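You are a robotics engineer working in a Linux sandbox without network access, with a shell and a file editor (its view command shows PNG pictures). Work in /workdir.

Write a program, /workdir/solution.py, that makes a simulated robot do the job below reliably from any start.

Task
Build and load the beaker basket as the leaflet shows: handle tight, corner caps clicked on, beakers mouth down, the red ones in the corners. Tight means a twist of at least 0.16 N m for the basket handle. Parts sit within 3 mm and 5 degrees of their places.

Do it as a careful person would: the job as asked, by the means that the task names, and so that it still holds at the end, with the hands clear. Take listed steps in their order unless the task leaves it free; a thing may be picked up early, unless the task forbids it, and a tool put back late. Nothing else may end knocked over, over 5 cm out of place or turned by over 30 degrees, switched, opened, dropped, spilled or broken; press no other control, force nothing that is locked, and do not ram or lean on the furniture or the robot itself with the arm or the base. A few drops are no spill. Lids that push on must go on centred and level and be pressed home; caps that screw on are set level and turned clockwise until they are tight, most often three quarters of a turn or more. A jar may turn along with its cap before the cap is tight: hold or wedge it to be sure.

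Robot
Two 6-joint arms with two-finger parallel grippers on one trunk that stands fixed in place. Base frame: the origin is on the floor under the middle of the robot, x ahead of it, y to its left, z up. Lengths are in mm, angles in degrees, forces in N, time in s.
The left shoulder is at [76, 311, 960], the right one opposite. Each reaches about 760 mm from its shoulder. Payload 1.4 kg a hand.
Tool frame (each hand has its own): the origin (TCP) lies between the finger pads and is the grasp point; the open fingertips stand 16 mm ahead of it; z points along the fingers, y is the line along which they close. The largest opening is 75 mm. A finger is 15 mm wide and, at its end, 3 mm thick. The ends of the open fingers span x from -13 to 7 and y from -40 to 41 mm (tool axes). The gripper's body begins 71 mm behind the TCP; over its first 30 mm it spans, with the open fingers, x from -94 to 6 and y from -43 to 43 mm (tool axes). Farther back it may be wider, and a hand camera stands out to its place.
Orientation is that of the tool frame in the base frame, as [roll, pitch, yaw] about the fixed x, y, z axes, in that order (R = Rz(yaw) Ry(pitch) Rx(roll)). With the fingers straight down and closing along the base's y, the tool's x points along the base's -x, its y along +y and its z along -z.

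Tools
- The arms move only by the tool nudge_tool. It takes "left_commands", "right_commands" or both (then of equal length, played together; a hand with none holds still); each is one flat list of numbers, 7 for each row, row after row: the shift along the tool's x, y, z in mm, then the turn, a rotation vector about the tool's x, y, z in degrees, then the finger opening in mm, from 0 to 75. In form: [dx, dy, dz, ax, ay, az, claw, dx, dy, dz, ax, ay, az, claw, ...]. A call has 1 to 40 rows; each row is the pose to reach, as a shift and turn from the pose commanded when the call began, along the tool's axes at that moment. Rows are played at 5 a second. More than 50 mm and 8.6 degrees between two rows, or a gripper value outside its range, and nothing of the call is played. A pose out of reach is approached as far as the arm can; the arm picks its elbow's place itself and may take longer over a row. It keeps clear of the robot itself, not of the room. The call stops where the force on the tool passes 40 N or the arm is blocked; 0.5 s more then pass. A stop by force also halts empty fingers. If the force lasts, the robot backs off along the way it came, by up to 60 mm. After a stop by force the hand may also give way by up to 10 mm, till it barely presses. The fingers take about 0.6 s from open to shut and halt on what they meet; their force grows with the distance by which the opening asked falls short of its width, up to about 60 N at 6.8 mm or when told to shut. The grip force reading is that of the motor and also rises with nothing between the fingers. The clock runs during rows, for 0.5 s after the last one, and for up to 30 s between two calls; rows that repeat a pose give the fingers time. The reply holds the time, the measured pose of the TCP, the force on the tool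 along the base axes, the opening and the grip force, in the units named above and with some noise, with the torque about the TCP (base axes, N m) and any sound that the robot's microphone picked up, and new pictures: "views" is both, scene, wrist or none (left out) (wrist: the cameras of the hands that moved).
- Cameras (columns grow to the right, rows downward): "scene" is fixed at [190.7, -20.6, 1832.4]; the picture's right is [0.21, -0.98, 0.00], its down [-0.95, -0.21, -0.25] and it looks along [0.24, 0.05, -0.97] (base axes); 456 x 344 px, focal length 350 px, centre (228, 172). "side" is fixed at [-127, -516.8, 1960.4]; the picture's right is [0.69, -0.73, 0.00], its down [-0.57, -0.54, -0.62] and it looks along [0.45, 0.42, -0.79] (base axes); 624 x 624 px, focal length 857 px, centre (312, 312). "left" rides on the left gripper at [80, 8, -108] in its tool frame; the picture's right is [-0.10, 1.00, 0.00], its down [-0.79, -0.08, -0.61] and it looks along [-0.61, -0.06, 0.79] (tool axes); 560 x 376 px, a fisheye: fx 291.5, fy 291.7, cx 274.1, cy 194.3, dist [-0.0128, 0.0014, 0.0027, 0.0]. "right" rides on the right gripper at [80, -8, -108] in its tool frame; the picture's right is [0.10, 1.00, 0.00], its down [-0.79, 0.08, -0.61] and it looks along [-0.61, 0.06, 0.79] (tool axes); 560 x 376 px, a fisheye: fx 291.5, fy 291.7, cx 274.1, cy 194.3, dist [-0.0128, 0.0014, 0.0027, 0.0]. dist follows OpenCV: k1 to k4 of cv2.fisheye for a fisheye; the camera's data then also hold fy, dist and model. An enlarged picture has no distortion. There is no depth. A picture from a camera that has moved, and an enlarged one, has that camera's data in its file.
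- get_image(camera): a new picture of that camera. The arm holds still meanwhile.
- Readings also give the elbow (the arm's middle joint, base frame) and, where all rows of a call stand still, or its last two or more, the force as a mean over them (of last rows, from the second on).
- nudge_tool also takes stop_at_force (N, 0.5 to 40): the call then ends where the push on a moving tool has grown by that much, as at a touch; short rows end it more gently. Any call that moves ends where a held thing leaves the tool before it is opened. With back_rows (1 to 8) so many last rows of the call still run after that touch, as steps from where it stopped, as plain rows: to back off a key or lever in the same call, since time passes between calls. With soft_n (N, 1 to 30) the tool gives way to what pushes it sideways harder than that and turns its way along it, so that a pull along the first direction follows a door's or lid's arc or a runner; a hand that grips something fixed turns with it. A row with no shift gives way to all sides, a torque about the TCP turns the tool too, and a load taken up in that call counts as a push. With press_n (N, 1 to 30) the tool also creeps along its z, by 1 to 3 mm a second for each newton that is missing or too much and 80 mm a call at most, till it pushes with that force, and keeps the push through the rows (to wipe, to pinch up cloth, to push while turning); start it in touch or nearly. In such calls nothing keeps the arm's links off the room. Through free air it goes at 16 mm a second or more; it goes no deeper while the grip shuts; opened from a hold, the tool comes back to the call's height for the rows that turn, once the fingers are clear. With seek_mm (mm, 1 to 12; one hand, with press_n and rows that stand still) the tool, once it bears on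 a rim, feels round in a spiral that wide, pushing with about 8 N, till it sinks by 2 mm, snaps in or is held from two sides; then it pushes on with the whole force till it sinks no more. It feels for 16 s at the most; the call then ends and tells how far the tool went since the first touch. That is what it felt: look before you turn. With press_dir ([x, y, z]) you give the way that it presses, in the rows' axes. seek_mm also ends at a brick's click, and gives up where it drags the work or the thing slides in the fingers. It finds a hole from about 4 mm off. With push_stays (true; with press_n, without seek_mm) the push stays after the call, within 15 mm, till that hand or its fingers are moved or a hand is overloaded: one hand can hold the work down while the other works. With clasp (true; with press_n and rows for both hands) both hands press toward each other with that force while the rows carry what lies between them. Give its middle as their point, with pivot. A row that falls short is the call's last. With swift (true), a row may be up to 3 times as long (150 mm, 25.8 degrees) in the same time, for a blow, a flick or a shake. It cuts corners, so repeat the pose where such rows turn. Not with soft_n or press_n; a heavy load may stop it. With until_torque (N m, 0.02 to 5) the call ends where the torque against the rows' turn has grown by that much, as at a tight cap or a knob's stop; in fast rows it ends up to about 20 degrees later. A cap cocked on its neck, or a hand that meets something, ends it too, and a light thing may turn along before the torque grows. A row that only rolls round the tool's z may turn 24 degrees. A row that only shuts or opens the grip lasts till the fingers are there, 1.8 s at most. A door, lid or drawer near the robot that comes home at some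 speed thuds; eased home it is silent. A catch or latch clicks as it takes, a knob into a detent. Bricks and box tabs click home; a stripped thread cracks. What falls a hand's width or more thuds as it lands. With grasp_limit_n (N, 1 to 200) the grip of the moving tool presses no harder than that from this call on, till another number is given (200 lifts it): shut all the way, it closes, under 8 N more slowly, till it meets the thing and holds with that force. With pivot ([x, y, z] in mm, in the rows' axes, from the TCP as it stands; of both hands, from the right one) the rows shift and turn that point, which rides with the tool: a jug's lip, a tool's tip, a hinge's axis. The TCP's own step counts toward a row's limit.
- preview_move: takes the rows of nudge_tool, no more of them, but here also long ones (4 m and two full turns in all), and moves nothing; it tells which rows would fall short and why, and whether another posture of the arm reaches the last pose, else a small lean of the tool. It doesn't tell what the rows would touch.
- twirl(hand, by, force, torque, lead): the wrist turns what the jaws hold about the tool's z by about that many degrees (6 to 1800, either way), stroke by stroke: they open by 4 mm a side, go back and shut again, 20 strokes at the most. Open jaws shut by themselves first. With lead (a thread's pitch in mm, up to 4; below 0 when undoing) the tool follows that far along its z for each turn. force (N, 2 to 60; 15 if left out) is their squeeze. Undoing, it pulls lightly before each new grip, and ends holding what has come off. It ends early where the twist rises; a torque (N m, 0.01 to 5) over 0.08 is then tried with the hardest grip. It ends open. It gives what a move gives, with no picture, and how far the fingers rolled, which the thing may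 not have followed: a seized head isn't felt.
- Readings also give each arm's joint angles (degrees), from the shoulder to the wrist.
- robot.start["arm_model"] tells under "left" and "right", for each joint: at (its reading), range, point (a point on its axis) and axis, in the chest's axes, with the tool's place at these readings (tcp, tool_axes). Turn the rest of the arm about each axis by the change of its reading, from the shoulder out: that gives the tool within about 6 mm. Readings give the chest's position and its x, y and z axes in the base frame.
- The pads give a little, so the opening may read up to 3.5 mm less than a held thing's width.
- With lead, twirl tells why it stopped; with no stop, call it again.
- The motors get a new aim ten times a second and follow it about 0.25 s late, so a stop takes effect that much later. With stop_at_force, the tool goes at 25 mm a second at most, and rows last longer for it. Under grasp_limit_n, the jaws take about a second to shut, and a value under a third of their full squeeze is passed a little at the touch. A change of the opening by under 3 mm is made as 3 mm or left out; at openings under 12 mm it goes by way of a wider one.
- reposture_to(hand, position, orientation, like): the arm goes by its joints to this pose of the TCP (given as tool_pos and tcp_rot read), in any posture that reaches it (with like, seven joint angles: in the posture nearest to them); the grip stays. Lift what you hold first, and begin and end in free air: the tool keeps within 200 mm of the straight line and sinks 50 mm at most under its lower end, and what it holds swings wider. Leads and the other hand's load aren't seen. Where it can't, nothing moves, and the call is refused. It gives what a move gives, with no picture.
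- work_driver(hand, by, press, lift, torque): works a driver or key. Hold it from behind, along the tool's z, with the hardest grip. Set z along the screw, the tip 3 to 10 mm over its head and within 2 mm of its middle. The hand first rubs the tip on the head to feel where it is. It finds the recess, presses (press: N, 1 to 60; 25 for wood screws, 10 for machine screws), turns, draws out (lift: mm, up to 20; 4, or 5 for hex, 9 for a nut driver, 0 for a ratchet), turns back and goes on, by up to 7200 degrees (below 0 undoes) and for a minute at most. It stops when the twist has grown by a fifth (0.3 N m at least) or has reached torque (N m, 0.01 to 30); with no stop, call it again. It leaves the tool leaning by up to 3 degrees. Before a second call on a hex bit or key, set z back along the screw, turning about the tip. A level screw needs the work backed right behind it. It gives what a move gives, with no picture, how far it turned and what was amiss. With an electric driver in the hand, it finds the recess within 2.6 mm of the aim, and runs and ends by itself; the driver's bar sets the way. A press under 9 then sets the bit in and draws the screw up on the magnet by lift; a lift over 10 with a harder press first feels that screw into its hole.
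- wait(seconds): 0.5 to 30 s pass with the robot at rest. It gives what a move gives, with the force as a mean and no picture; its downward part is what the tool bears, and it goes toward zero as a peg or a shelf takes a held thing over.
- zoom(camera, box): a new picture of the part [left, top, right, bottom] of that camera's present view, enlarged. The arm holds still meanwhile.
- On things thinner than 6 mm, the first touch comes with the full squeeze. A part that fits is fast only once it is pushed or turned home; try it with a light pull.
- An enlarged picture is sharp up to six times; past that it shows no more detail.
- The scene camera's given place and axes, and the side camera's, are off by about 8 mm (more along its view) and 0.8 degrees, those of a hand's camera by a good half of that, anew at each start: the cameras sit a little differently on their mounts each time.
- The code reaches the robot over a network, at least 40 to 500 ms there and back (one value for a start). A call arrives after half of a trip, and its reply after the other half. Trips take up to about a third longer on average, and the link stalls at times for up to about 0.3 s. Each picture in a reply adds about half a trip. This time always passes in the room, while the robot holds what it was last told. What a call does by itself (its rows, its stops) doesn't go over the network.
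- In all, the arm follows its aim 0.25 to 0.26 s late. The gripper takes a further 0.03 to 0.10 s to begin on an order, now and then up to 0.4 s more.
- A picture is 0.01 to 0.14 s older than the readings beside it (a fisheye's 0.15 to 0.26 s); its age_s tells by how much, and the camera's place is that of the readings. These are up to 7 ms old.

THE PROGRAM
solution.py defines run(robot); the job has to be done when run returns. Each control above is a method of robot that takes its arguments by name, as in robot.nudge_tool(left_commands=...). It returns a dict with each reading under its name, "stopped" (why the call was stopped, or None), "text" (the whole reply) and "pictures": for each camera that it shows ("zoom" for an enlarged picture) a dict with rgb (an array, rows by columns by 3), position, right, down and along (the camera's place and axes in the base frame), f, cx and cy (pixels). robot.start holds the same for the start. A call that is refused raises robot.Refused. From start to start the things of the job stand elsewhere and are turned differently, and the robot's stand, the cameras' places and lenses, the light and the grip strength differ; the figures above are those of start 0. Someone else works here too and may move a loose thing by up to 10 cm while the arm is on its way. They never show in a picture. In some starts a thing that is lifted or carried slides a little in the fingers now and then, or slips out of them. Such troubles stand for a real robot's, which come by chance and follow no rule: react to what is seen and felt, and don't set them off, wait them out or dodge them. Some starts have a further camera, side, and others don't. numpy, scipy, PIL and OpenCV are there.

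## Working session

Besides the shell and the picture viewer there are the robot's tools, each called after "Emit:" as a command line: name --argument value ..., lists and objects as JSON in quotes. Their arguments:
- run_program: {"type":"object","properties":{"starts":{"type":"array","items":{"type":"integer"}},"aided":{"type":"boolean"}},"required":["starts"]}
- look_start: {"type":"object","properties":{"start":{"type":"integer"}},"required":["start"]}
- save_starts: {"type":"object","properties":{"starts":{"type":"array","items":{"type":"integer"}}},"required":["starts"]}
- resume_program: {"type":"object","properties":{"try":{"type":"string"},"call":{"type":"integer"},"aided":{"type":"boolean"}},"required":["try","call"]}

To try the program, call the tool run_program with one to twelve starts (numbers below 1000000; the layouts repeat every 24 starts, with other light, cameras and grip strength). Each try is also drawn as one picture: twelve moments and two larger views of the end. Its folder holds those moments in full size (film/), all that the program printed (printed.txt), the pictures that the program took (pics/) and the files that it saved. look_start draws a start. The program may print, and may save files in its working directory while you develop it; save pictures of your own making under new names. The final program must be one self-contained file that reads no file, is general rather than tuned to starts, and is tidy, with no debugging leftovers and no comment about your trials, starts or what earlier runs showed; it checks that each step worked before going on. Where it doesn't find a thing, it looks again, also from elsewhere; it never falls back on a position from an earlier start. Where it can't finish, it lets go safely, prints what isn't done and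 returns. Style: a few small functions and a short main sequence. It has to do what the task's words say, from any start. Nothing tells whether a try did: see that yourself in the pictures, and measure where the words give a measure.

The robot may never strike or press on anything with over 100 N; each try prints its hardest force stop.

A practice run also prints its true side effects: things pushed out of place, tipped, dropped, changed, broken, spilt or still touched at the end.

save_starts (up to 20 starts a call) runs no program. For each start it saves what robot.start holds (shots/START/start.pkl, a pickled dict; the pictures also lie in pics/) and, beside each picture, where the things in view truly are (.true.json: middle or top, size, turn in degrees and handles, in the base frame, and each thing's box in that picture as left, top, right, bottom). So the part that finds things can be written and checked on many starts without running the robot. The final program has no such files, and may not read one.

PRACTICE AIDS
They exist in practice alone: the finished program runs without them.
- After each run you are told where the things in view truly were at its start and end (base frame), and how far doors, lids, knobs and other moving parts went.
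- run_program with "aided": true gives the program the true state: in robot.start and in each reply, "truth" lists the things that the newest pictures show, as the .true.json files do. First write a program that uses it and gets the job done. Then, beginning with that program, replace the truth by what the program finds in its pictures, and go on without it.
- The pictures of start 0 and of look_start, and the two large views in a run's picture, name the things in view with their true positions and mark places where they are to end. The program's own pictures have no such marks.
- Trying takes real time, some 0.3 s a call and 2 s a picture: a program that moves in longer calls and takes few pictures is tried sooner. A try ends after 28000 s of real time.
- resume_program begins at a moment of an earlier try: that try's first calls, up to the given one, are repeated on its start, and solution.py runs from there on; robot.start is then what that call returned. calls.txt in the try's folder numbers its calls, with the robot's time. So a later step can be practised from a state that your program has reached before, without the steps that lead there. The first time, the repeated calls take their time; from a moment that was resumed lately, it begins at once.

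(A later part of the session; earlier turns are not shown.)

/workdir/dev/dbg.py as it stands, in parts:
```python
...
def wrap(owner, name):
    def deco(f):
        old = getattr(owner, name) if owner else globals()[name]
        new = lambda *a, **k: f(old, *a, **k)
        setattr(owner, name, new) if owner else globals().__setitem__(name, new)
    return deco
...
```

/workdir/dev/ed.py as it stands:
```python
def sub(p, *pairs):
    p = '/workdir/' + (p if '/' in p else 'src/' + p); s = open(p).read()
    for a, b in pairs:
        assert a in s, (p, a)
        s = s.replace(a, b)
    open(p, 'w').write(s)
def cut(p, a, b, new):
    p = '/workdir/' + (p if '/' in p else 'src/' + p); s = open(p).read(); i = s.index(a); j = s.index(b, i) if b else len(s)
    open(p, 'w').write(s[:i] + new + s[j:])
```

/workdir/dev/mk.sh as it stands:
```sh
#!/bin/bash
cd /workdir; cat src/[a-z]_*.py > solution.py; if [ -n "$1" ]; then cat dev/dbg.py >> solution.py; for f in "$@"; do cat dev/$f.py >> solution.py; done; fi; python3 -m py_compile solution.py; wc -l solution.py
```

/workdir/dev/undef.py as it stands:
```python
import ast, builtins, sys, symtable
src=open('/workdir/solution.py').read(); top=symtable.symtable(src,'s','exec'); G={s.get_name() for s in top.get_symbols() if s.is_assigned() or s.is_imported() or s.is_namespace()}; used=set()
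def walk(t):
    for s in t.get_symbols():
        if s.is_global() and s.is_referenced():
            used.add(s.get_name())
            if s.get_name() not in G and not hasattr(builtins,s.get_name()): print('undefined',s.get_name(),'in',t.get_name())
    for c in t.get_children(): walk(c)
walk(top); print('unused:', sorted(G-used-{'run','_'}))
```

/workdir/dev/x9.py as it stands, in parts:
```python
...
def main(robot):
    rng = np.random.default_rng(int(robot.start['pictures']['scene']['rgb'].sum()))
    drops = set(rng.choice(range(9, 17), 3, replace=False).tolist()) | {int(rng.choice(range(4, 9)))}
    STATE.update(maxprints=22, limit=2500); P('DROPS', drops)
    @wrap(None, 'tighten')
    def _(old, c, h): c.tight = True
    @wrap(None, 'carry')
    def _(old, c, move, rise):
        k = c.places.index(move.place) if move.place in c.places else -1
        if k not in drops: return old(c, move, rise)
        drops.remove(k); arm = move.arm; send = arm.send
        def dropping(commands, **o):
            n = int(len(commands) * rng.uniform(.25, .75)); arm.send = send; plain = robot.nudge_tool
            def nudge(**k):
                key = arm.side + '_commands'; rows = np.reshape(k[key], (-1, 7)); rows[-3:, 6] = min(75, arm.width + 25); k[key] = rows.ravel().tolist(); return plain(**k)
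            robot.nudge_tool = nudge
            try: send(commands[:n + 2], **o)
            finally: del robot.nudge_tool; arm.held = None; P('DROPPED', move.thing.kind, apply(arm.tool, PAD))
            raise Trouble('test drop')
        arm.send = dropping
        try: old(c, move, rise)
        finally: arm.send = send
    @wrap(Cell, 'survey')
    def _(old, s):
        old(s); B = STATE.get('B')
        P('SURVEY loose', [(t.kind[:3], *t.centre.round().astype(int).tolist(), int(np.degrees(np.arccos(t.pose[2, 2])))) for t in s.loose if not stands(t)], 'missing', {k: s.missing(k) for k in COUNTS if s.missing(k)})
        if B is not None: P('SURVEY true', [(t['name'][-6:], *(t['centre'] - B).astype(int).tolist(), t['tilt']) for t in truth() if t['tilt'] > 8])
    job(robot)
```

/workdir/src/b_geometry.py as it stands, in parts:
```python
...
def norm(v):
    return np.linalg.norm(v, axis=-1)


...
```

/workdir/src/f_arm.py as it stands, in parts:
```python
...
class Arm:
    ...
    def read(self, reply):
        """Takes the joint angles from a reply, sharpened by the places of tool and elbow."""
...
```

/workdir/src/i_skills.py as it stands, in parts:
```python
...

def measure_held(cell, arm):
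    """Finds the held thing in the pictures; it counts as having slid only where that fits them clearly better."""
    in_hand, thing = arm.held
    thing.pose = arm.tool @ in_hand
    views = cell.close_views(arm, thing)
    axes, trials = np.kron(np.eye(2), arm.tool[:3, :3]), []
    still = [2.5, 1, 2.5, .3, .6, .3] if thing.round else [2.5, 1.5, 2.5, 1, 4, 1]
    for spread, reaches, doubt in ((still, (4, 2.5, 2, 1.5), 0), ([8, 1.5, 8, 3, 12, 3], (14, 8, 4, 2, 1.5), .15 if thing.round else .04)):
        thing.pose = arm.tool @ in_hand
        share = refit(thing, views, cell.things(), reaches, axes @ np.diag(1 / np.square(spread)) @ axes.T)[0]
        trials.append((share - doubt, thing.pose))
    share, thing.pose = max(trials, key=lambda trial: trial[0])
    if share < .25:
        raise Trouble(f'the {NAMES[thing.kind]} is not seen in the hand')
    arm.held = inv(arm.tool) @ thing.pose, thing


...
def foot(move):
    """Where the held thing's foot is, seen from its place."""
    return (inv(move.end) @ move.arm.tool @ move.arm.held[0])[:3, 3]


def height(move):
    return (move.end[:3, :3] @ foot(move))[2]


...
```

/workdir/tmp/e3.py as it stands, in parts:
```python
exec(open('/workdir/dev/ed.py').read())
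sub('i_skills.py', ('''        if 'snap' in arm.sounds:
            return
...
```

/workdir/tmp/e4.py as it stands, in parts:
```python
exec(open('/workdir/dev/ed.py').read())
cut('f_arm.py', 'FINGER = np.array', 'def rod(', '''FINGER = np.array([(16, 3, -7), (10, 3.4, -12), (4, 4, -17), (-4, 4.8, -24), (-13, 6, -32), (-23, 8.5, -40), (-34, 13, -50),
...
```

```bash
cd /workdir
sed -i 's/arm.send = send; plain/del arm.send; plain/; s/finally: arm.send = send/finally: arm.__dict__.pop("send", 0)/' dev/x9.py
for d in runs/029_*; do echo "== $d"; grep -E "DROPPED|SURVEY" $d/out.txt | tail -3 | cut -c1-200; done; for s in 34 39; do echo == $s; grep -E "BASKET|PLAN|PRINT|STOP" runs/029_start$s/out.txt | cut -c1-170 | head -50; done
```

```text
== runs/029_start24
 661.6 DROPPED green [-105.59  -97.68   90.8 ]
 692.8 SURVEY loose [] missing {}
 692.8 SURVEY true [('beaker', -143, 172, 36, 180), ('beaker', -114, 246, 36, 180), ('beaker', -53, 165, 36, 180), ('beaker', -20, 277, 36, 180), ('beaker', 59, 182, 36, 180), ('beaker', 56, 256, 36, 
== runs/029_start25
 423.2 DROPPED green [  95.65 -104.06   95.97]
 452.1 SURVEY loose [] missing {}
 452.1 SURVEY true [('beaker', -149, 158, 36, 180), ('beaker', -109, 277, 36, 180), ('beaker', -19, 172, 36, 180), ('beaker', -19, 263, 36, 180), ('beaker', 65, 182, 36, 180), ('beaker', 50, 252, 36, 
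== runs/029_start26
 420.8 DROPPED green [-113.6  -155.74   95.7 ]
 449.0 SURVEY loose [] missing {}
 449.0 SURVEY true [('beaker', -110, 181, 36, 180), ('beaker', -115, 284, 36, 180), ('beaker', -40, 187, 36, 180), ('beaker', -27, 285, 36, 180), ('beaker', 35, 161, 36, 180), ('beaker', 59, 247, 36, 
== runs/029_start32
 377.8 DROPPED green [   8.23 -127.68   93.61]
 404.6 SURVEY loose [] missing {}
 404.6 SURVEY true [('beaker', -120, 174, 36, 180), ('beaker', -130, 278, 36, 180), ('beaker', -50, 181, 36, 180), ('beaker', -48, 297, 36, 180), ('beaker', 61, 164, 36, 180), ('beaker', 28, 277, 36, 
== runs/029_start34
 672.8 DROPPED green [-121.41  105.9    96.35]
 766.8 SURVEY loose [] missing {'green': 1}
 766.8 SURVEY true [('beaker', -115, 164, 36, 180), ('beaker', -126, 293, 36, 180), ('beaker', -21, 165, 36, 180), ('beaker', -45, 250, 36, 180), ('beaker', 60, 182, 36, 180), ('beaker', 39, 258, 36, 
== runs/029_start36
 584.2 DROPPED green [-101.87 -100.2    90.72]
 616.3 SURVEY loose [] missing {}
 616.3 SURVEY true [('beaker', -139, 181, 36, 180), ('beaker', -110, 290, 36, 180), ('beaker', -56, 174, 36, 180), ('beaker', -27, 259, 36, 180), ('beaker', 41, 160, 36, 180), ('beaker', 49, 269, 36, 
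== runs/029_start38
 420.0 DROPPED green [-100.81 -103.45   91.48]
 446.6 SURVEY loose [] missing {}
 446.6 SURVEY true [('beaker', -117, 159, 36, 180), ('beaker', -147, 289, 36, 180), ('beaker', -21, 182, 36, 180), ('beaker', -33, 267, 36, 180), ('beaker', 47, 174, 36, 180), ('beaker', 55, 246, 36, 
== runs/029_start39
 548.3 DROPPED green [ 97.37 -82.55  92.94]
 633.5 SURVEY loose [] missing {'green': 1}
 633.5 SURVEY true [('beaker', -128, 167, 36, 180), ('beaker', -37, 322, 36, 180), ('beaker', -31, 176, 36, 180), ('beaker', -33, 253, 36, 180), ('beaker', 37, 160, 36, 180), ('beaker', 47, 252, 36, 1
== runs/029_start41
 465.3 DROPPED green [ 59.5  -69.19  98.74]
 496.6 SURVEY loose [] missing {}
 496.6 SURVEY true [('beaker', -153, 162, 36, 180), ('beaker', -105, 262, 36, 180), ('beaker', -37, 178, 36, 180), ('beaker', -25, 291, 36, 180), ('beaker', 56, 168, 36, 180), ('beaker', 50, 252, 36, 
== runs/029_start43
 405.4 DROPPED black [  0.72 -41.43 180.39]
 437.2 SURVEY loose [('bla', 62, -80, 20, 83)] missing {}
 437.2 SURVEY true [('beaker', -162, 131, 36, 180), ('beaker', -119, 282, 36, 180), ('beaker', -80, 152, 36, 180), ('beaker', -36, 233, 36, 180), ('beaker', 53, 171, 36, 180), ('beaker', 37, 283, 36, 
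== runs/029_start44
 423.3 DROPPED green [-115.03  -80.63   99.41]
 453.2 SURVEY loose [] missing {}
 453.2 SURVEY true [('beaker', -103, 152, 36, 180), ('beaker', -137, 287, 36, 180), ('beaker', -30, 163, 36, 180), ('beaker', -62, 280, 36, 180), ('beaker', 59, 183, 36, 180), ('beaker', 42, 257, 36, 
== runs/029_start46
 446.3 DROPPED green [-61.67 -50.14 116.66]
 472.9 SURVEY loose [] missing {}
 472.9 SURVEY true [('beaker', -146, 183, 36, 180), ('beaker', -17, 319, 36, 180), ('beaker', -38, 164, 36, 180), ('beaker', -117, 263, 36, 180), ('beaker', 55, 175, 36, 180), ('beaker', 52, 262, 36, 
== 34
 111.1 PLAN green [-153.45  107.72    0.  ] RELAY right from [ 156.3  -108.31    9.48] tilt 45 cost 12.4 at [ 0.   0.  14.9] rooms [ 3.77 23.49] open 40.0 q [ 27.  71.  4
 158.5   BASKET [-0.25  1.07  0.27] share 0.86 0.86 1
 167.1 PLAN yellow [-0.39 32.07  6.  ]  right from [  65.7  -188.27   31.29] tilt 35 cost 3.6 at [ 0.  0. 42.] rooms [12.85 23.14] open 24.0 q [19. 41. 94.  8. 99. 17.] [
 204.2 PLAN yellow [ -0.11 -29.92   6.  ]  right from [  65.   -152.24   30.83] tilt 25 cost 2.5 at [ 0.  0. 42.] rooms [12.89 23.53] open 24.0 q [22. 51. 73. 29. 97. 21.
 242.4 PLAN teal [30.75  1.22  6.  ]  right from [  66.23 -260.8    29.6 ] tilt 40 cost 5.7 at [ 0.  0. 42.] rooms [12.79  9.07] open 24.0 q [ 10.  36. 107.  -6.  95.   9
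 283.5 PLAN teal [-31.25   0.93   6.  ]  right from [  66.6  -224.32   31.04] tilt 25 cost 3.1 at [ 0.  0. 42.] rooms [12.74 15.13] open 24.0 q [14. 46. 83. 24. 94. 13.] 
 336.7 PLAN black [-0.25  1.07 10.  ]  left from [ -83.81 -197.86   15.13] tilt -60 cost 9.5 at [ 0.  0. 95.] rooms [7.29 6.56] open 51.0 q [ 44.  67.  50.  49.  64. -67.
 384.9   BASKET [-1.08  0.79  0.26] share 0.78 0.78 1
 398.7   BASKET [-3.4   0.86  0.09] share 0.78 0.78 1
 408.3   BASKET [-5.16  0.06  0.41] share 0.78 0.78 1
 415.6   BASKET [-9.33  2.36 -0.72] share 0.39 0.78 26
 426.2   BASKET [-11.48   1.09  -0.39] share 0.79 0.79 1
 431.9   BASKET [-14.83   3.79  -1.7 ] share 0.47 0.79 26
 444.1   BASKET [-16.71   2.91  -1.29] share 0.79 0.79 1
 451.4   BASKET [-20.47   4.53  -1.52] share 0.53 0.79 26
 470.2   BASKET [-21.92   3.83  -1.25] share 0.78 0.78 1
 472.7 PRINT Trying again: the handle does not go onto its stud
 476.7   BASKET [-24.18   3.41  -1.33] share 0.79 0.79 1
 500.6 PLAN green [ 73.47 -98.88  50.  ]  right from [ -46.61 -292.9    10.38] tilt 30 cost 4.2 at [ 0.    0.   14.56] rooms [13.31  4.98] open 40.0 q [  6.  26. 129.  -9
 560.4 PLAN green [ 78.11 101.06  50.  ]  left from [-165.42 -124.43   10.01] tilt 25 cost 4.2 at [ 0.   0.  14.3] rooms [11.59  5.06] open 40.0 q [54. 44. 96. 16. 89.  4
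 613.0 PLAN green [-126.48  -94.24   50.  ]  left from [-153.99  107.88   10.39] tilt 25 cost 4.8 at [ 0.   0.  14.3] rooms [7.67 5.06] open 40.0 q [ 31.  21. 136.   2. 1
 644.8   BASKET [-24.52   3.94  -1.66] share 0.78 0.78 1
 654.5 PLAN green [-121.58  106.79   50.  ]  left from [-138.08   45.97    9.6 ] tilt 35 cost 6.0 at [ 0.    0.   14.75] rooms [6.65 4.79] open 40.0 q [ 41.  26. 132.  -4
 672.8 PRINT Setback: test drop
== 39
 115.7 PLAN yellow [ 0. 31.  6.]  right from [  51.69 -185.56   30.68] tilt 10 cost 1.8 at [ 0.  0. 42.] rooms [12.7  24.33] open 24.0 q [ 8. 43. 87. 37. 92. -3.] [36. 51
 162.9   BASKET [-0.43  0.36  0.15] share 0.83 0.83 1
 166.9 PLAN yellow [ -0.35 -30.64   6.  ]  right from [  76.62 -133.78   26.27] tilt 10 cost 1.9 at [ 0.  0. 42.] rooms [11.   24.38] open 24.0 q [14. 52. 71. 45. 94.  9.
 207.0 PLAN teal [30.57  0.44  6.  ]  right from [  64.64 -261.75   30.63] tilt 15 cost 2.6 at [ 0.  0. 42.] rooms [12.67 13.49] open 24.0 q [-1. 40. 91. 30. 91. -8.] [ 3
 245.6 PLAN teal [-31.43   0.28   6.  ]  right from [  64.63 -225.1    30.06] tilt 10 cost 2.5 at [ 0.  0. 42.] rooms [12.55 11.31] open 24.0 q [ 3. 45. 82. 39. 92. -3.] 
 278.2   BASKET [-0.44 -0.47  0.2 ] share 0.82 0.82 1
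 287.2 PLAN black [-0.44 -0.47 10.  ]  right from [ -61.59 -260.99   13.8 ] tilt -50 cost 5.7 at [ 0.  0. 95.] rooms [12.97 24.49] open 51.0 q [-15.  11. 159. -25.  70. -
 314.3 STOP right stopped in row 13 (right hand): the held thing left the tool; the commanded pose is now the measured one [-1.6, 0.1, -0.5] [-0.05, -0.02, -0.01] 0.0
 315.2 PRINT Setback: stopped in row 13 (right hand): the held thing left the tool; the commanded pose is now the measured one
 338.1 PLAN black [-144.91 -180.01   12.79] RELAY right from [   2.28 -109.11   15.34] tilt 127 cost 35.6 at [-2.4   0.    6.19] rooms [-1.33 14.81] open 51.0 q [ 30.  22
 367.5   BASKET [ 1.27  4.44 -0.79] share 0.33 0.82 26
 395.8   BASKET [ 6.61 13.24 -3.78] share 0.21 0.53 26
 406.3   BASKET [ 7.45 25.98 -3.77] share 0.53 0.81 26
 406.3 PLAN black [ 7.45 25.98 10.  ]  right from [-119.83 -226.19   15.83] tilt 50 cost 4.3 at [ 0.  0. 95.] rooms [12.99 25.  ] open 51.0 q [-22.  53.  97.  58.  68.  2
 476.1   BASKET [ 6.51 26.03 -3.82] share 0.80 0.80 1
 480.3 PLAN green [ 99.63 -80.4   50.  ]  right from [-101.79 -157.17    9.37] tilt 20 cost 3.6 at [ 0.    0.   13.97] rooms [13.32  5.18] open 40.0 q [ 18.  17. 141.  -0
 491.4 PRINT Setback: the corner cap is not where it was
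 516.5 PLAN green [ 99.63 -80.4   50.  ]  right from [-170.35  -26.53   10.39] tilt 20 cost 3.9 at [ 0.    0.   13.97] rooms [13.32  5.18] open 40.0 q [ 47.  19. 138.   2
 548.3 PRINT Setback: test drop
```

```bash
cd /workdir && awk '$1>336 && $1<501' runs/029_start34/out.txt | grep -v -E "learn|stops so far" | cut -c1-175 | head -48
```

```text
 336.7   line [-31.08  -0.68  98.46] err [ 0.1   0.03 -0.86 -0.03 -0.06  0.06]
 336.7   refit teal [93, 94, 95] 0.89 247 at [-31.02  -2.28  32.96] moved [ 0.15 -1.6   0.96 -0.04  0.57  0.06]
 336.7   SITS teal [ 0.22 -3.21  0.96] tilt 0.5
 336.7   TRUE divider [-31.   0.  32.] yaw 90.0 tilt 0
 336.7 CHECKPOINT 234 4
 336.7 PLAN black [-0.25  1.07 10.  ]  left from [ -83.81 -197.86   15.13] tilt -60 cost 9.5 at [ 0.  0. 95.] rooms [7.29 6.56] open 51.0 q [ 44.  67.  50.  49.  64. -67.] [ 5
 354.3   refit black [96, 97, 98] 0.82 189 at [ -83.12 -197.45   15.43] moved [ 0.69  0.41  0.28 -1.26  0.49  0.18]
 357.2   line [ -67.35 -158.64   40.32] err [-0.7  -0.37  0.19  0.29 -0.11 -0.03]
 357.2   align 1 calls [ -0.07   1.44 -26.66] -> [ 0.7   0.37 -0.19 -0.29  0.11  0.03]
 359.3   line [ -66.62 -157.36   14.97] err [ 0.03  0.92 -1.16  0.05  0.25  0.2 ]
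 359.3   align 0 calls [-0.04 -0.92  1.16] -> [-0.04 -0.92  1.16 -0.05 -0.25 -0.2 ]
 360.9   grip (0, 45) 30.9 44.3
 363.1   line [-104.96 -244.54   71.  ] err [-1.56  1.37 -5.54  0.54  0.4  -0.06]
 369.3   refit black [99, 100, 101] 0.66 273 at [ -1.89  -0.08 124.43] moved [-0.92 -0.39  0.55  0.23 -0.25 -0.  ]
 369.3   refit black [99, 100, 101] 0.66 272 at [ -1.83  -0.04 126.76] moved [-0.87 -0.37  2.87  0.68 -0.48 -0.02]
 373.1   align 2 calls [ 2.21  1.62 -3.94] -> [ 0.61  0.37 -0.18 -0.09  0.05 -0.14]
 373.1   refit black [102, 103, 104] 0.65 276 at [ -0.76   1.18 122.22] moved [ 0.13  0.04  1.58  0.17 -0.14  0.  ]
 373.1   refit black [102, 103, 104] 0.67 276 at [ -0.75   1.23 123.44] moved [ 0.13  0.07  2.8   0.6  -0.22  0.02]
 375.8   line [-1.07 -0.31 29.89] err [-0.82 -1.39 -0.1  -0.21  0.33 -0.04]
 382.2   align 5 calls [  0.33  -0.36 -39.72] -> [-0.44  1.04 -2.89 -0.15  0.57 -0.02]
 382.2   refit black [105, 106, 107] 0.70 269 at [-0.01  0.52 85.16] moved [-0.25 -0.01  0.13  0.15 -0.14  0.  ]
 382.2   refit black [105, 106, 107] 0.71 267 at [-0.08  0.62 85.6 ] moved [-0.33  0.08  0.58  0.6  -0.26 -0.07]
 384.9   line [-0.24  0.99 16.37] err [-0.01 -0.09  4.37  0.11 -0.25 -0.18]
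 384.9   BASKET [-1.08  0.79  0.26] share 0.78 0.78 1
 384.9   refit black [108, 109, 110] 0.69 264 at [-1.16  0.74 69.64] moved [0.03 0.12 0.67 0.05 0.02 0.  ]
 384.9   refit black [108, 109, 110] 0.70 265 at [-1.25  0.86 70.12] moved [-0.05  0.23  1.15  0.35  0.33  0.05]
 387.4   line [-3.04  0.73 19.49] err [ -2.12  -0.02 -12.48   0.13   0.71  -0.22]
 389.0   line [-3.13  1.67 23.73] err [-2.11  0.9  -6.25  0.21  0.47 -0.12]
 398.7   align 7 calls [ 1.97  0.06 10.51] -> [ 0.43 -0.58 -1.05 -0.22  0.2   0.14]
 398.7   BASKET [-3.4   0.86  0.09] share 0.78 0.78 1
 398.7   refit black [111, 112, 113] 0.70 263 at [-2.    1.33 82.98] moved [-0.14  0.04 -0.14  0.08 -0.02  0.  ]
 398.7   refit black [111, 112, 113] 0.71 265 at [-2.04  1.34 83.16] moved [-0.19  0.05  0.04  0.3   0.11  0.01]
 401.1   align 1 calls [-1.6  -0.72 -0.48] -> [-0.77  0.22  0.98  0.23 -0.09 -0.12]
 401.1   refit black [114, 115, 116] 0.69 265 at [-2.71  0.95 82.29] moved [-0.06 -0.03  0.67  0.07  0.02  0.  ]
 401.1   refit black [114, 115, 116] 0.69 268 at [-2.8   0.87 83.04] moved [-0.15 -0.12  1.43  0.39  0.31  0.06]
 403.5   line [-1.02  2.05 26.61] err [ 1.97  0.83 14.7   1.34 -1.61 -0.28]
 408.3   push [-0. -0. -2.] [-1.02  2.05 26.61] -> [-5.31  1.46 17.75] F 
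 408.3   BASKET [-5.16  0.06  0.41] share 0.78 0.78 1
 408.3   refit black [117, 118, 119] 0.69 258 at [-5.38 -0.08 69.9 ] moved [-0.29 -0.23 -0.41 -0.19  0.24  0.  ]
 408.3   refit black [117, 118, 119] 0.69 265 at [-5.4  -0.02 70.26] moved [-0.32 -0.17 -0.05 -0.37  0.64 -0.01]
 410.8   line [-9.24  2.3  20.31] err [ -4.3    2.31 -11.6    0.37   1.05   0.03]
 412.4   line [-6.    1.26 28.64] err [-0.84  1.21 -1.35  0.39  0.15 -0.01]
 415.6   align 3 calls [ 4.08 -2.24  9.69] -> [-0.14  0.13  1.44 -0.06  0.15  0.02]
 415.6   BASKET [-9.33  2.36 -0.72] share 0.39 0.78 26
 415.6   refit black [120, 121, 122] 0.66 264 at [-5.4   0.37 81.64] moved [ 0.19  0.1   0.37 -0.01  0.03  0.  ]
 415.6   refit black [120, 121, 122] 0.65 265 at [-5.38  0.44 81.97] moved [ 0.22  0.18  0.7  -0.16  0.19 -0.01]
 418.8   align 1 calls [-4.04  1.92  0.86] -> [ 0.32 -0.53  2.68 -0.04 -0.58 -0.6 ]
 418.8   refit black [123, 124, 125] 0.69 264 at [-8.66  2.89 79.99] moved [0.06 0.06 0.09 0.02 0.02 0.  ]
```

```bash
cd /workdir && awk '$1>314 && $1<407' runs/029_start39/out.txt | grep -v -E "learn|stops so far|SURVEY true" | cut -c1-260 | head -48; grep seek runs/029_start39/out.txt | tail -3 | cut -c1-150;  grep seek runs/029_start43/out.txt | tail -1 | cut -c1-100
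```

```text
 314.3 STOP right stopped in row 13 (right hand): the held thing left the tool; the commanded pose is now the measured one [-1.6, 0.1, -0.5] [-0.05, -0.02, -0.01] 0.0
 315.2 PRINT Setback: stopped in row 13 (right hand): the held thing left the tool; the commanded pose is now the measured one
 316.4   grip (12.0,) 12.1 0.0
 338.1   refit black [90, 91, 92, 93, 94, 95] 0.26 459 at [-0.42  0.24 62.74] moved [ 0.02  0.71  0.24 -0.1  -0.01  0.01]
 338.1 seek False [96, 97, 98, 99, 100, 101] [('red', -30, 176, 38), ('red', -128, 167, 37), ('red', 48, 252, 37), ('red', 136, 243, 37), ('blu', -37, 323, 38), ('blu', 36, 160, 37), ('blu', 126, 173, 37), ('blu', -32, 253, 37), ('gre', -102, -157, 9), ('gre',
 338.1 SURVEY loose [('bla', 2, -109, 15, 88)] missing {}
 338.1 CHECKPOINT 225 4
 338.1 PLAN black [-144.91 -180.01   12.79] RELAY right from [   2.28 -109.11   15.34] tilt 127 cost 35.6 at [-2.4   0.    6.19] rooms [-1.33 14.81] open 51.0 q [ 30.  22. 141. -21. 110.  20.] [ 35.  18. 144.  19. 130.  90.]
 367.5   BASKET [ 1.27  4.44 -0.79] share 0.33 0.82 26
 367.5   refit black [102, 103, 104] 0.65 155 at [   1.98 -110.22   14.88] moved [-0.3  -1.11 -0.46  0.17  0.51  0.13]
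 371.8   line [ -38.65 -111.56   45.52] err [ 5.48 -2.9   5.21 -0.51 -1.62 -1.07]
 373.4   line [ -38.76 -111.7    45.38] err [ 5.39 -3.    5.07 -0.68 -1.59 -0.83]
 375.0   line [ -38.96 -111.39   45.21] err [ 5.2  -2.72  4.88 -0.48 -1.5  -1.01]
 376.7   line [ -39.08 -111.31   44.98] err [ 5.11 -2.59  4.66 -0.67 -1.49 -0.66]
 384.8   align 9 calls [  2.05   9.8  -18.36] -> [-3.64  1.58 -2.22  0.03  0.41  0.93]
 386.9   line [ -43.71 -107.74   17.51] err [ 0.62  0.98  1.03  0.36 -0.05  0.39]
 386.9   align 0 calls [-0.63 -0.98 -1.02] -> [-0.63 -0.98 -1.02 -0.36  0.05 -0.39]
 388.7   grip (0, 45) 24.0 42.6
 391.3   line [ -53.36 -107.12   73.88] err [-2.95  0.24 -2.07  0.19  0.98  0.69]
 395.8   BASKET [ 6.61 13.24 -3.78] share 0.21 0.53 26
 395.8   refit black [105, 106, 107] 0.69 143 at [-122.03 -227.17   73.89] moved [-0.3   0.18 -0.44 -0.05 -0.03 -0.1 ]
 395.8   refit black [105, 106, 107] 0.78 138 at [-122.07 -227.74   73.5 ] moved [-0.34 -0.39 -0.83  0.06  0.02 -1.02]
 400.8   line [-145.97 -180.51   19.56] err [-1.06 -0.51 -1.22 -0.11  0.32  0.08]
 402.6   line [-146.59 -181.62   14.39] err [-1.67 -1.61  2.61 -0.21  0.27  0.04]
 403.9   grip (35.5,) 35.0 0.0
 406.3   line [-138.9  -185.19   65.45] err [ 2.8   1.59  1.96  0.39 -0.58 -0.03]
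 406.3   BASKET [ 7.45 25.98 -3.77] share 0.53 0.81 26
 406.3   refit black [108, 109, 110] 0.80 197 at [-119.83 -226.19   15.83] moved [ 0.53  0.83 -0.44  0.37  0.13 -2.47]
 406.3   TRUE basket handle [-120. -227.   15.] yaw 34.0 tilt 88
 406.3 CHECKPOINT 259 4
 406.3 PLAN black [ 7.45 25.98 10.  ]  right from [-119.83 -226.19   15.83] tilt 50 cost 4.3 at [ 0.  0. 95.] rooms [12.99 25.  ] open 51.0 q [-22.  53.  97.  58.  68.  27.] [ 35.  20. 124. -18.  87.  -9.]
 599.3 seek True  [('red', 48, 252, 38), ('red', -30, 176, 39), ('red', -128, 167, 38), ('red', 136, 245, 37), ('blu', -37, 323, 39), ('blu', 126, 172
 633.5 seek False [195, 196, 197, 198, 199, 200, 201, 202, 203, 204, 205] [('red', -30, 176, 38), ('red', -128, 167, 38), ('red', 48, 253, 37), ('red'
 633.5 seek True  [('red', -30, 176, 39), ('red', -128, 167, 38), ('red', 48, 253, 38), ('red', 136, 245, 37), ('blu', -37, 323, 39), ('blu', 37, 159,
 437.2 seek True  [('red', -80, 151, 37), ('red', 38, 284, 37), ('red', -162, 130, 38), ('red', 139,
```

```bash
cd /workdir && for d in runs/029_*; do tail -1 $d/out.txt; done; cat > tmp/e1.py <<'EOF'
exec(open('/workdir/dev/ed.py').read())
sub('i_skills.py', ('''        measure_held(cell, arm)
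        if height(move) < 7:
            return
''', '''        measure_held(cell, arm)
        if height(move) < 9.5 and norm(foot(move)[:2]) < 3:
            return
'''))
EOF
python3 tmp/e1.py; grep -h -B3 "grip (4[0-9]" runs/02[79]*/out.txt | grep "refit black" | awk 'NR%2==1' | sed 's/.*at \[/[/' | cut -c1-24 | tr '\n' ' '; grep -h "SITS black\|OFF black" runs/02[79]*/out.txt | cut -c8-50 | tr '\n' ' '
```

```text
 692.8 cpu 59.729815107 MB 197 wall 1199.3500893115997
 452.1 cpu 47.280510779 MB 193 wall 780.3928823471069
 449.0 cpu 43.478311789 MB 194 wall 825.1213760375977
 404.6 cpu 38.843735271 MB 193 wall 733.9320130348206
 766.8 cpu 89.207758092 MB 268 wall 1497.4885601997375
 616.3 cpu 69.618062218 MB 201 wall 1128.6370034217834
 446.6 cpu 39.231407219 MB 156 wall 782.2937202453613
 633.5 cpu 112.48469931 MB 277 wall 1122.1515774726868
 496.6 cpu 58.305078478 MB 195 wall 937.3213744163513
 437.2 cpu 44.115187511 MB 216 wall 733.7164845466614
 453.2 cpu 49.56008161 MB 193 wall 856.2497680187225
 472.9 cpu 69.419198867 MB 207 wall 886.9253168106079
[-1.16 -0.4  66.23] move [-0.77 -0.84 66.71] move [ -51.13 -212.2    69.83 [-0.83 -1.   66.05] move [-0.74 -1.14 65.28] move [-1.01 -0.51 66.26] move [-2.05  0.38 66.18] move [-123.88  200.35   75.52 [ 0.71 -1.86 68.76] move [ 0.51  0.31 66.26] move [ -86.2  -176.28   78.6  [-0.8  -0.59 66.33] move [-0.81 -0.72 65.65] move [-0.68 -1.55 66.65] move [-1.58 -0.05 71.46] move [-0.59 -1.29 66.23] move [-1.39 -0.37 65.71] move [-0.85  0.44 69.24] move [-24.13   3.8   70.23] m [-2.05 -1.35 65.78] move [-0.63 -1.01 66.91] move [ 6.66 25.74 66.03] move [-1.36 -0.14 66.45] move [-0.44 -0.46 65.96] move [-132.22 -160.63   75.5  [-1.91 -1.3  66.31] move   SITS black [0.11 0.14 3.65] tilt 0.6   SITS black [-0.22  0.09  4.07] tilt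 0.3   SITS black [ 0.14 -0.42  3.51] tilt 0.3   SITS black [ 0.09 -0.11  3.44] tilt 0.2   SITS black [-0.06 -0.45  3.86] tilt 0.2   SITS black [-0.51 -0.27  3.63] tilt 0.2   SITS black [-0.01 -0.19  3.42] tilt 0.3   SITS black [-0.34 -0.61  3.82] tilt 0.2   SITS black [ 0.3  -0.25  3.46] tilt 0.4   SITS black [-0.38 -0.43  3.34] tilt 0.3   SITS black [0.37 0.19 3.92] tilt 0.6   SITS black [-0.29  0.06  3.8 ] tilt 0.3   SITS black [-0.34 -0.58  3.89] tilt 0.1   SITS black [-0.78 -0.48  3.73] tilt 0.3   SITS black [-0.28  0.05  5.21] tilt 0.2   SITS black [-0.22  0.51  6.23] tilt 0.3   SITS black [-0.09 -0.11  3.38] tilt 0.0   SITS black [-0.09  0.01  3.89] tilt 0.2   SITS black [ 0.13 -0.02  3.72] tilt 0.2   SITS black [-0.01 -0.11  3.34] tilt 0.3   SITS black [-0.27 -0.49  3.42] tilt 0.1   SITS black [-0.36 -0.15  3.67] tilt 0.3 
```

```bash
cd /workdir && python3 - <<'EOF'
s = open('dev/x9.py').read()
s = s.replace("drops = set(rng.choice(range(9, 17), 3, replace=False).tolist()) | {int(rng.choice(range(4, 9)))}", "drops = set(rng.choice(range(5, 11), 3, replace=False).tolist()) | ({4} if rng.random() < .35 else set())")
s = s.replace("    @wrap(None, 'tighten')", "    @wrap(None, 'leaflet_places')\n    def _(old): return [p for p in old() if p.kind != 'green']\n    @wrap(Cell, 'early_moves')\n    def _(old, s): return []\n    @wrap(None, 'tighten')")
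s = s.replace("rng.uniform(.25, .75)", "rng.uniform(.2, .7)").replace("maxprints=22, limit=2500", "maxprints=12, limit=1700").replace("if t['tilt'] > 8]", "if 8 < t['tilt'] < 175 and 'div' not in t['name'] or 'beaker' in t['name'] and t['tilt'] < 175]")
open('dev/x9.py', 'w').write(s)
EOF
cat dev/x9.py; dev/mk.sh x9; python3 dev/undef.py
```

```text
# recovery test: the hand lets go of a few parts during the carry; the handle is not screwed
def main(robot):
    rng = np.random.default_rng(int(robot.start['pictures']['scene']['rgb'].sum()))
    drops = set(rng.choice(range(5, 11), 3, replace=False).tolist()) | ({4} if rng.random() < .35 else set())
    STATE.update(maxprints=12, limit=1700); P('DROPS', drops)
    @wrap(None, 'leaflet_places')
    def _(old): return [p for p in old() if p.kind != 'green']
    @wrap(Cell, 'early_moves')
    def _(old, s): return []
    @wrap(None, 'tighten')
    def _(old, c, h): c.tight = True
    @wrap(None, 'carry')
    def _(old, c, move, rise):
        k = c.places.index(move.place) if move.place in c.places else -1
        if k not in drops: return old(c, move, rise)
        drops.remove(k); arm = move.arm; send = arm.send
        def dropping(commands, **o):
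            n = int(len(commands) * rng.uniform(.2, .7)); del arm.send; plain = robot.nudge_tool
            def nudge(**k):
                key = arm.side + '_commands'; rows = np.reshape(k[key], (-1, 7)); rows[-3:, 6] = min(75, arm.width + 25); k[key] = rows.ravel().tolist(); return plain(**k)
            robot.nudge_tool = nudge
            try: send(commands[:n + 2], **o)
            finally: del robot.nudge_tool; arm.held = None; P('DROPPED', move.thing.kind, apply(arm.tool, PAD))
            raise Trouble('test drop')
        arm.send = dropping
        try: old(c, move, rise)
        finally: arm.__dict__.pop("send", 0)
    @wrap(Cell, 'survey')
    def _(old, s):
        old(s); B = STATE.get('B')
        P('SURVEY loose', [(t.kind[:3], *t.centre.round().astype(int).tolist(), int(np.degrees(np.arccos(t.pose[2, 2])))) for t in s.loose if not stands(t)], 'missing', {k: s.missing(k) for k in COUNTS if s.missing(k)})
        if B is not None: P('SURVEY true', [(t['name'][-6:], *(t['centre'] - B).astype(int).tolist(), t['tilt']) for t in truth() if 8 < t['tilt'] < 175 and 'div' not in t['name'] or 'beaker' in t['name'] and t['tilt'] < 175])
    job(robot)
1834 solution.py
unused: ['VIEWS', 'restore']
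```

Emit:
run_program --starts '[34,36,41,43]' --aided true

```text
start 34: the program ran to its end; ended at 1669 s after 953 calls; force stops 0; side effects: none; picture: runs/030_start34/film.png
truly, at the start (base frame, mm): divider middle [560.0, -112.0, 772.0], turned 0.0 degrees; divider middle [560.0, -148.0, 772.0], turned 0.0 degrees; divider middle [560.0, -184.0, 772.0], turned 0.0 degrees; divider middle [560.0, -220.0, 772.0], turned 0.0 degrees; juice beaker middle [380.0, 204.0, 778.0], turned 65.0 degrees; juice beaker middle [369.0, 333.0, 778.0], turned 103.0 degrees; juice beaker middle [474.0, 205.0, 778.0], turned 91.0 degrees; juice beaker middle [450.0, 290.0, 778.0], turned 94.0 degrees; juice beaker middle [555.0, 222.0, 778.0], turned 90.0 degrees; juice beaker middle [534.0, 298.0, 778.0], turned 78.0 degrees; juice beaker middle [626.0, 208.0, 778.0], turned 92.0 degrees; juice beaker middle [619.0, 330.0, 778.0], turned 103.0 degrees; basket handle middle [411.0, -158.0, 757.0], turned -113.0 degrees; corner cap middle [357.0, 86.0, 751.0], turned 16.0 degrees; corner cap middle [330.0, -84.0, 751.0], turned -55.0 degrees; corner cap middle [448.0, -252.0, 751.0], turned -33.0 degrees
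truly, at the end (base frame, mm): divider middle [494.0, 9.0, 774.0], turned 0.0 degrees; divider middle [494.0, 70.0, 774.0], turned 0.0 degrees; divider middle [463.0, 39.0, 774.0], turned 90.0 degrees; divider middle [525.0, 39.0, 774.0], turned 90.0 degrees; juice beaker middle [555.0, -23.0, 784.0], turned 56.0 degrees; juice beaker middle [54.0, 194.0, 67.0], turned 73.0 degrees; juice beaker middle [432.0, -23.0, 784.0], turned 55.0 degrees; juice beaker middle [557.0, 40.0, 784.0], turned 69.0 degrees; juice beaker middle [492.0, 102.0, 784.0], turned 113.0 degrees; juice beaker middle [556.0, 103.0, 784.0], turned 27.0 degrees; juice beaker middle [495.0, -22.0, 784.0], turned 42.0 degrees; juice beaker middle [619.0, 330.0, 778.0], turned 103.0 degrees; basket handle middle [494.0, 40.0, 808.0], turned -134.0 degrees; corner cap middle [357.0, 86.0, 751.0], turned 16.0 degrees; corner cap middle [330.0, -84.0, 751.0], turned -55.0 degrees; corner cap middle [448.0, -252.0, 751.0], turned -33.0 degrees
413 Setback: test drop
548 Setback: test drop
737 Setback: test drop
872 Setback: no blue beaker was found
960 Setback: no blue beaker was found
1046 Setback: no blue beaker was found
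1137 Setback: no blue beaker was found
1225 Setback: no blue beaker was found
1312 Setback: no blue beaker was found
1395 Setback: no blue beaker was found
1484 Setback: no blue beaker was found
1574 Setback: no blue beaker was found
1663 Setback: no blue beaker was found
1663 Giving up: a blue beaker could not be put in place
1663 Not done: blue beaker, red beaker

start 36: the program ran to its end; ended at 1631 s after 894 calls; force stops 0; side effects: none; picture: runs/030_start36/film.png
truly, at the start (base frame, mm): divider middle [533.0, -192.0, 768.0], turned 0.0 degrees; divider middle [566.0, -226.0, 772.0], turned -2.0 degrees; divider middle [560.0, -284.0, 772.0], turned 0.0 degrees; divider middle [560.0, -320.0, 772.0], turned 0.0 degrees; juice beaker middle [356.0, 121.0, 778.0], turned 101.0 degrees; juice beaker middle [385.0, 230.0, 778.0], turned 103.0 degrees; juice beaker middle [439.0, 114.0, 778.0], turned 56.0 degrees; juice beaker middle [468.0, 199.0, 778.0], turned 95.0 degrees; juice beaker middle [536.0, 100.0, 778.0], turned 98.0 degrees; juice beaker middle [544.0, 209.0, 778.0], turned 92.0 degrees; juice beaker middle [624.0, 107.0, 778.0], turned 93.0 degrees; juice beaker middle [640.0, 236.0, 778.0], turned 114.0 degrees; basket handle middle [311.0, -11.0, 752.0], turned 112.0 degrees; corner cap middle [436.0, -301.0, 751.0], turned -151.0 degrees; corner cap middle [422.0, -241.0, 751.0], turned -77.0 degrees; corner cap middle [328.0, -84.0, 751.0], turned 47.0 degrees
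truly, at the end (base frame, mm): divider middle [493.0, -92.0, 774.0], turned 0.0 degrees; divider middle [493.0, -30.0, 774.0], turned 0.0 degrees; divider middle [461.0, -61.0, 774.0], turned 90.0 degrees; divider middle [524.0, -61.0, 774.0], turned 90.0 degrees; juice beaker middle [555.0, 2.0, 784.0], turned -78.0 degrees; juice beaker middle [555.0, -61.0, 784.0], turned 53.0 degrees; juice beaker middle [430.0, 3.0, 784.0], turned -17.0 degrees; juice beaker middle [431.0, -59.0, 784.0], turned 18.0 degrees; juice beaker middle [492.0, -122.0, 784.0], turned 109.0 degrees; juice beaker middle [555.0, -120.0, 784.0], turned 79.0 degrees; juice beaker middle [495.0, 0.0, 784.0], turned 49.0 degrees; juice beaker middle [431.0, -122.0, 784.0], turned 153.0 degrees; basket handle middle [493.0, -61.0, 808.0], turned -165.0 degrees; corner cap middle [436.0, -301.0, 751.0], turned -151.0 degrees; corner cap middle [422.0, -241.0, 751.0], turned -77.0 degrees; corner cap middle [328.0, -84.0, 751.0], turned 47.0 degrees
437 Setback: test drop
500 Setback: stopped in row 8 (right hand): the held thing left the tool; the comma
554 Setback: something is in the way of the hand
745 Setback: test drop
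974 Setback: test drop
1204 Setback: the blue beaker is not where it was
1292 Trying again: the blue beaker is not seen in the hand
1299 Trying again: the blue beaker is not seen in the hand
1306 Trying again: the blue beaker is not seen in the hand
1313 Setback: the blue beaker is not seen in the hand
1631 The basket is built and loaded.

start 41: the program ran to its end; ended at 682 s after 355 calls; force stops 0; side effects: basket handle on the floor; picture: runs/030_start41/film.png
truly, at the start (base frame, mm): divider middle [549.0, -80.0, 767.0], turned -5.0 degrees; divider middle [572.0, -128.0, 772.0], turned -4.0 degrees; divider middle [560.0, -184.0, 772.0], turned 0.0 degrees; divider middle [560.0, -220.0, 772.0], turned 0.0 degrees; juice beaker middle [342.0, 202.0, 778.0], turned 99.0 degrees; juice beaker middle [390.0, 302.0, 778.0], turned 100.0 degrees; juice beaker middle [458.0, 218.0, 778.0], turned 108.0 degrees; juice beaker middle [470.0, 331.0, 778.0], turned 67.0 degrees; juice beaker middle [551.0, 208.0, 778.0], turned 84.0 degrees; juice beaker middle [545.0, 292.0, 778.0], turned 90.0 degrees; juice beaker middle [650.0, 224.0, 778.0], turned 88.0 degrees; juice beaker middle [630.0, 306.0, 778.0], turned 76.0 degrees; basket handle middle [385.0, -146.0, 757.0], turned 91.0 degrees; corner cap middle [321.0, -163.0, 751.0], turned 138.0 degrees; corner cap middle [319.0, -20.0, 751.0], turned 76.0 degrees; corner cap middle [365.0, -242.0, 751.0], turned 120.0 degrees
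truly, at the end (base frame, mm): divider middle [485.0, 13.0, 774.0], turned -5.0 degrees; divider middle [490.0, 75.0, 774.0], turned -5.0 degrees; divider middle [518.0, 41.0, 774.0], turned 85.0 degrees; divider middle [456.0, 47.0, 774.0], turned 85.0 degrees; juice beaker middle [342.0, 202.0, 778.0], turned 99.0 degrees; juice beaker middle [390.0, 302.0, 778.0], turned 100.0 degrees; juice beaker middle [458.0, 218.0, 778.0], turned 108.0 degrees; juice beaker middle [470.0, 331.0, 778.0], turned 67.0 degrees; juice beaker middle [551.0, 208.0, 778.0], turned 84.0 degrees; juice beaker middle [545.0, 292.0, 778.0], turned 90.0 degrees; juice beaker middle [650.0, 224.0, 778.0], turned 88.0 degrees; juice beaker middle [630.0, 306.0, 778.0], turned 76.0 degrees; basket handle middle [276.0, -170.0, 15.0], turned -142.0 degrees; corner cap middle [321.0, -163.0, 751.0], turned 138.0 degrees; corner cap middle [316.0, 1.0, 751.0], turned 83.0 degrees; corner cap middle [365.0, -242.0, 751.0], turned 120.0 degrees
300 Setback: test drop
369 Setback: the grip on the handle failed
401 Setback: no way to bring a handle to its place
438 Setback: no way to bring a handle to its place
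473 Setback: no way to bring a handle to its place
518 Setback: no way to bring a handle to its place
562 Setback: no way to bring a handle to its place
599 Setback: no way to bring a handle to its place
641 Setback: no way to bring a handle to its place
673 Setback: no way to bring a handle to its place
673 Giving up: a handle could not be put in place
673 Not done: handle, red beaker, blue beaker, red beaker, blue beaker, bl

start 43: the program ran to its end; ended at 787 s after 377 calls; force stops 0; side effects: none; picture: runs/030_start43/film.png
truly, at the start (base frame, mm): divider middle [533.0, -182.0, 766.0], turned -3.0 degrees; divider middle [560.0, -248.0, 772.0], turned 0.0 degrees; divider middle [560.0, -284.0, 772.0], turned 0.0 degrees; divider middle [560.0, -320.0, 772.0], turned 0.0 degrees; juice beaker middle [333.0, 71.0, 778.0], turned 83.0 degrees; juice beaker middle [376.0, 222.0, 778.0], turned 53.0 degrees; juice beaker middle [415.0, 92.0, 778.0], turned 87.0 degrees; juice beaker middle [459.0, 173.0, 778.0], turned 70.0 degrees; juice beaker middle [548.0, 111.0, 778.0], turned 70.0 degrees; juice beaker middle [532.0, 223.0, 778.0], turned 88.0 degrees; juice beaker middle [641.0, 124.0, 778.0], turned 86.0 degrees; juice beaker middle [633.0, 230.0, 778.0], turned 91.0 degrees; basket handle middle [305.0, -305.0, 751.0], turned 120.0 degrees; corner cap middle [341.0, -99.0, 751.0], turned -28.0 degrees; corner cap middle [325.0, -161.0, 751.0], turned -169.0 degrees; corner cap middle [351.0, 2.0, 751.0], turned 124.0 degrees
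truly, at the end (base frame, mm): divider middle [494.0, -91.0, 774.0], turned 0.0 degrees; divider middle [494.0, -28.0, 774.0], turned 0.0 degrees; divider middle [525.0, -59.0, 774.0], turned 90.0 degrees; divider middle [463.0, -60.0, 774.0], turned 90.0 degrees; juice beaker middle [333.0, 71.0, 778.0], turned 83.0 degrees; juice beaker middle [376.0, 222.0, 778.0], turned 53.0 degrees; juice beaker middle [562.0, -4.0, 784.0], turned -157.0 degrees; juice beaker middle [459.0, 173.0, 778.0], turned 70.0 degrees; juice beaker middle [548.0, 111.0, 778.0], turned 70.0 degrees; juice beaker middle [532.0, 223.0, 778.0], turned 88.0 degrees; juice beaker middle [641.0, 124.0, 778.0], turned 86.0 degrees; juice beaker middle [633.0, 230.0, 778.0], turned 91.0 degrees; basket handle middle [494.0, -59.0, 808.0], turned -165.0 degrees; corner cap middle [341.0, -99.0, 751.0], turned -28.0 degrees; corner cap middle [325.0, -161.0, 751.0], turned -169.0 degrees; corner cap middle [351.0, 2.0, 751.0], turned 124.0 degrees
442 Setback: test drop
473 Setback: no way to bring a red beaker to its place
511 Setback: no way to bring a red beaker to its place
553 Setback: no way to bring a red beaker to its place
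590 Setback: no way to bring a red beaker to its place
627 Setback: no way to bring a red beaker to its place
665 Setback: no way to bring a red beaker to its place
703 Setback: no way to bring a red beaker to its place
739 Setback: no way to bring a red beaker to its place
777 Setback: no way to bring a red beaker to its place
777 Giving up: a red beaker could not be put in place
777 Not done: red beaker, blue beaker, red beaker, blue beaker, blue beake
```

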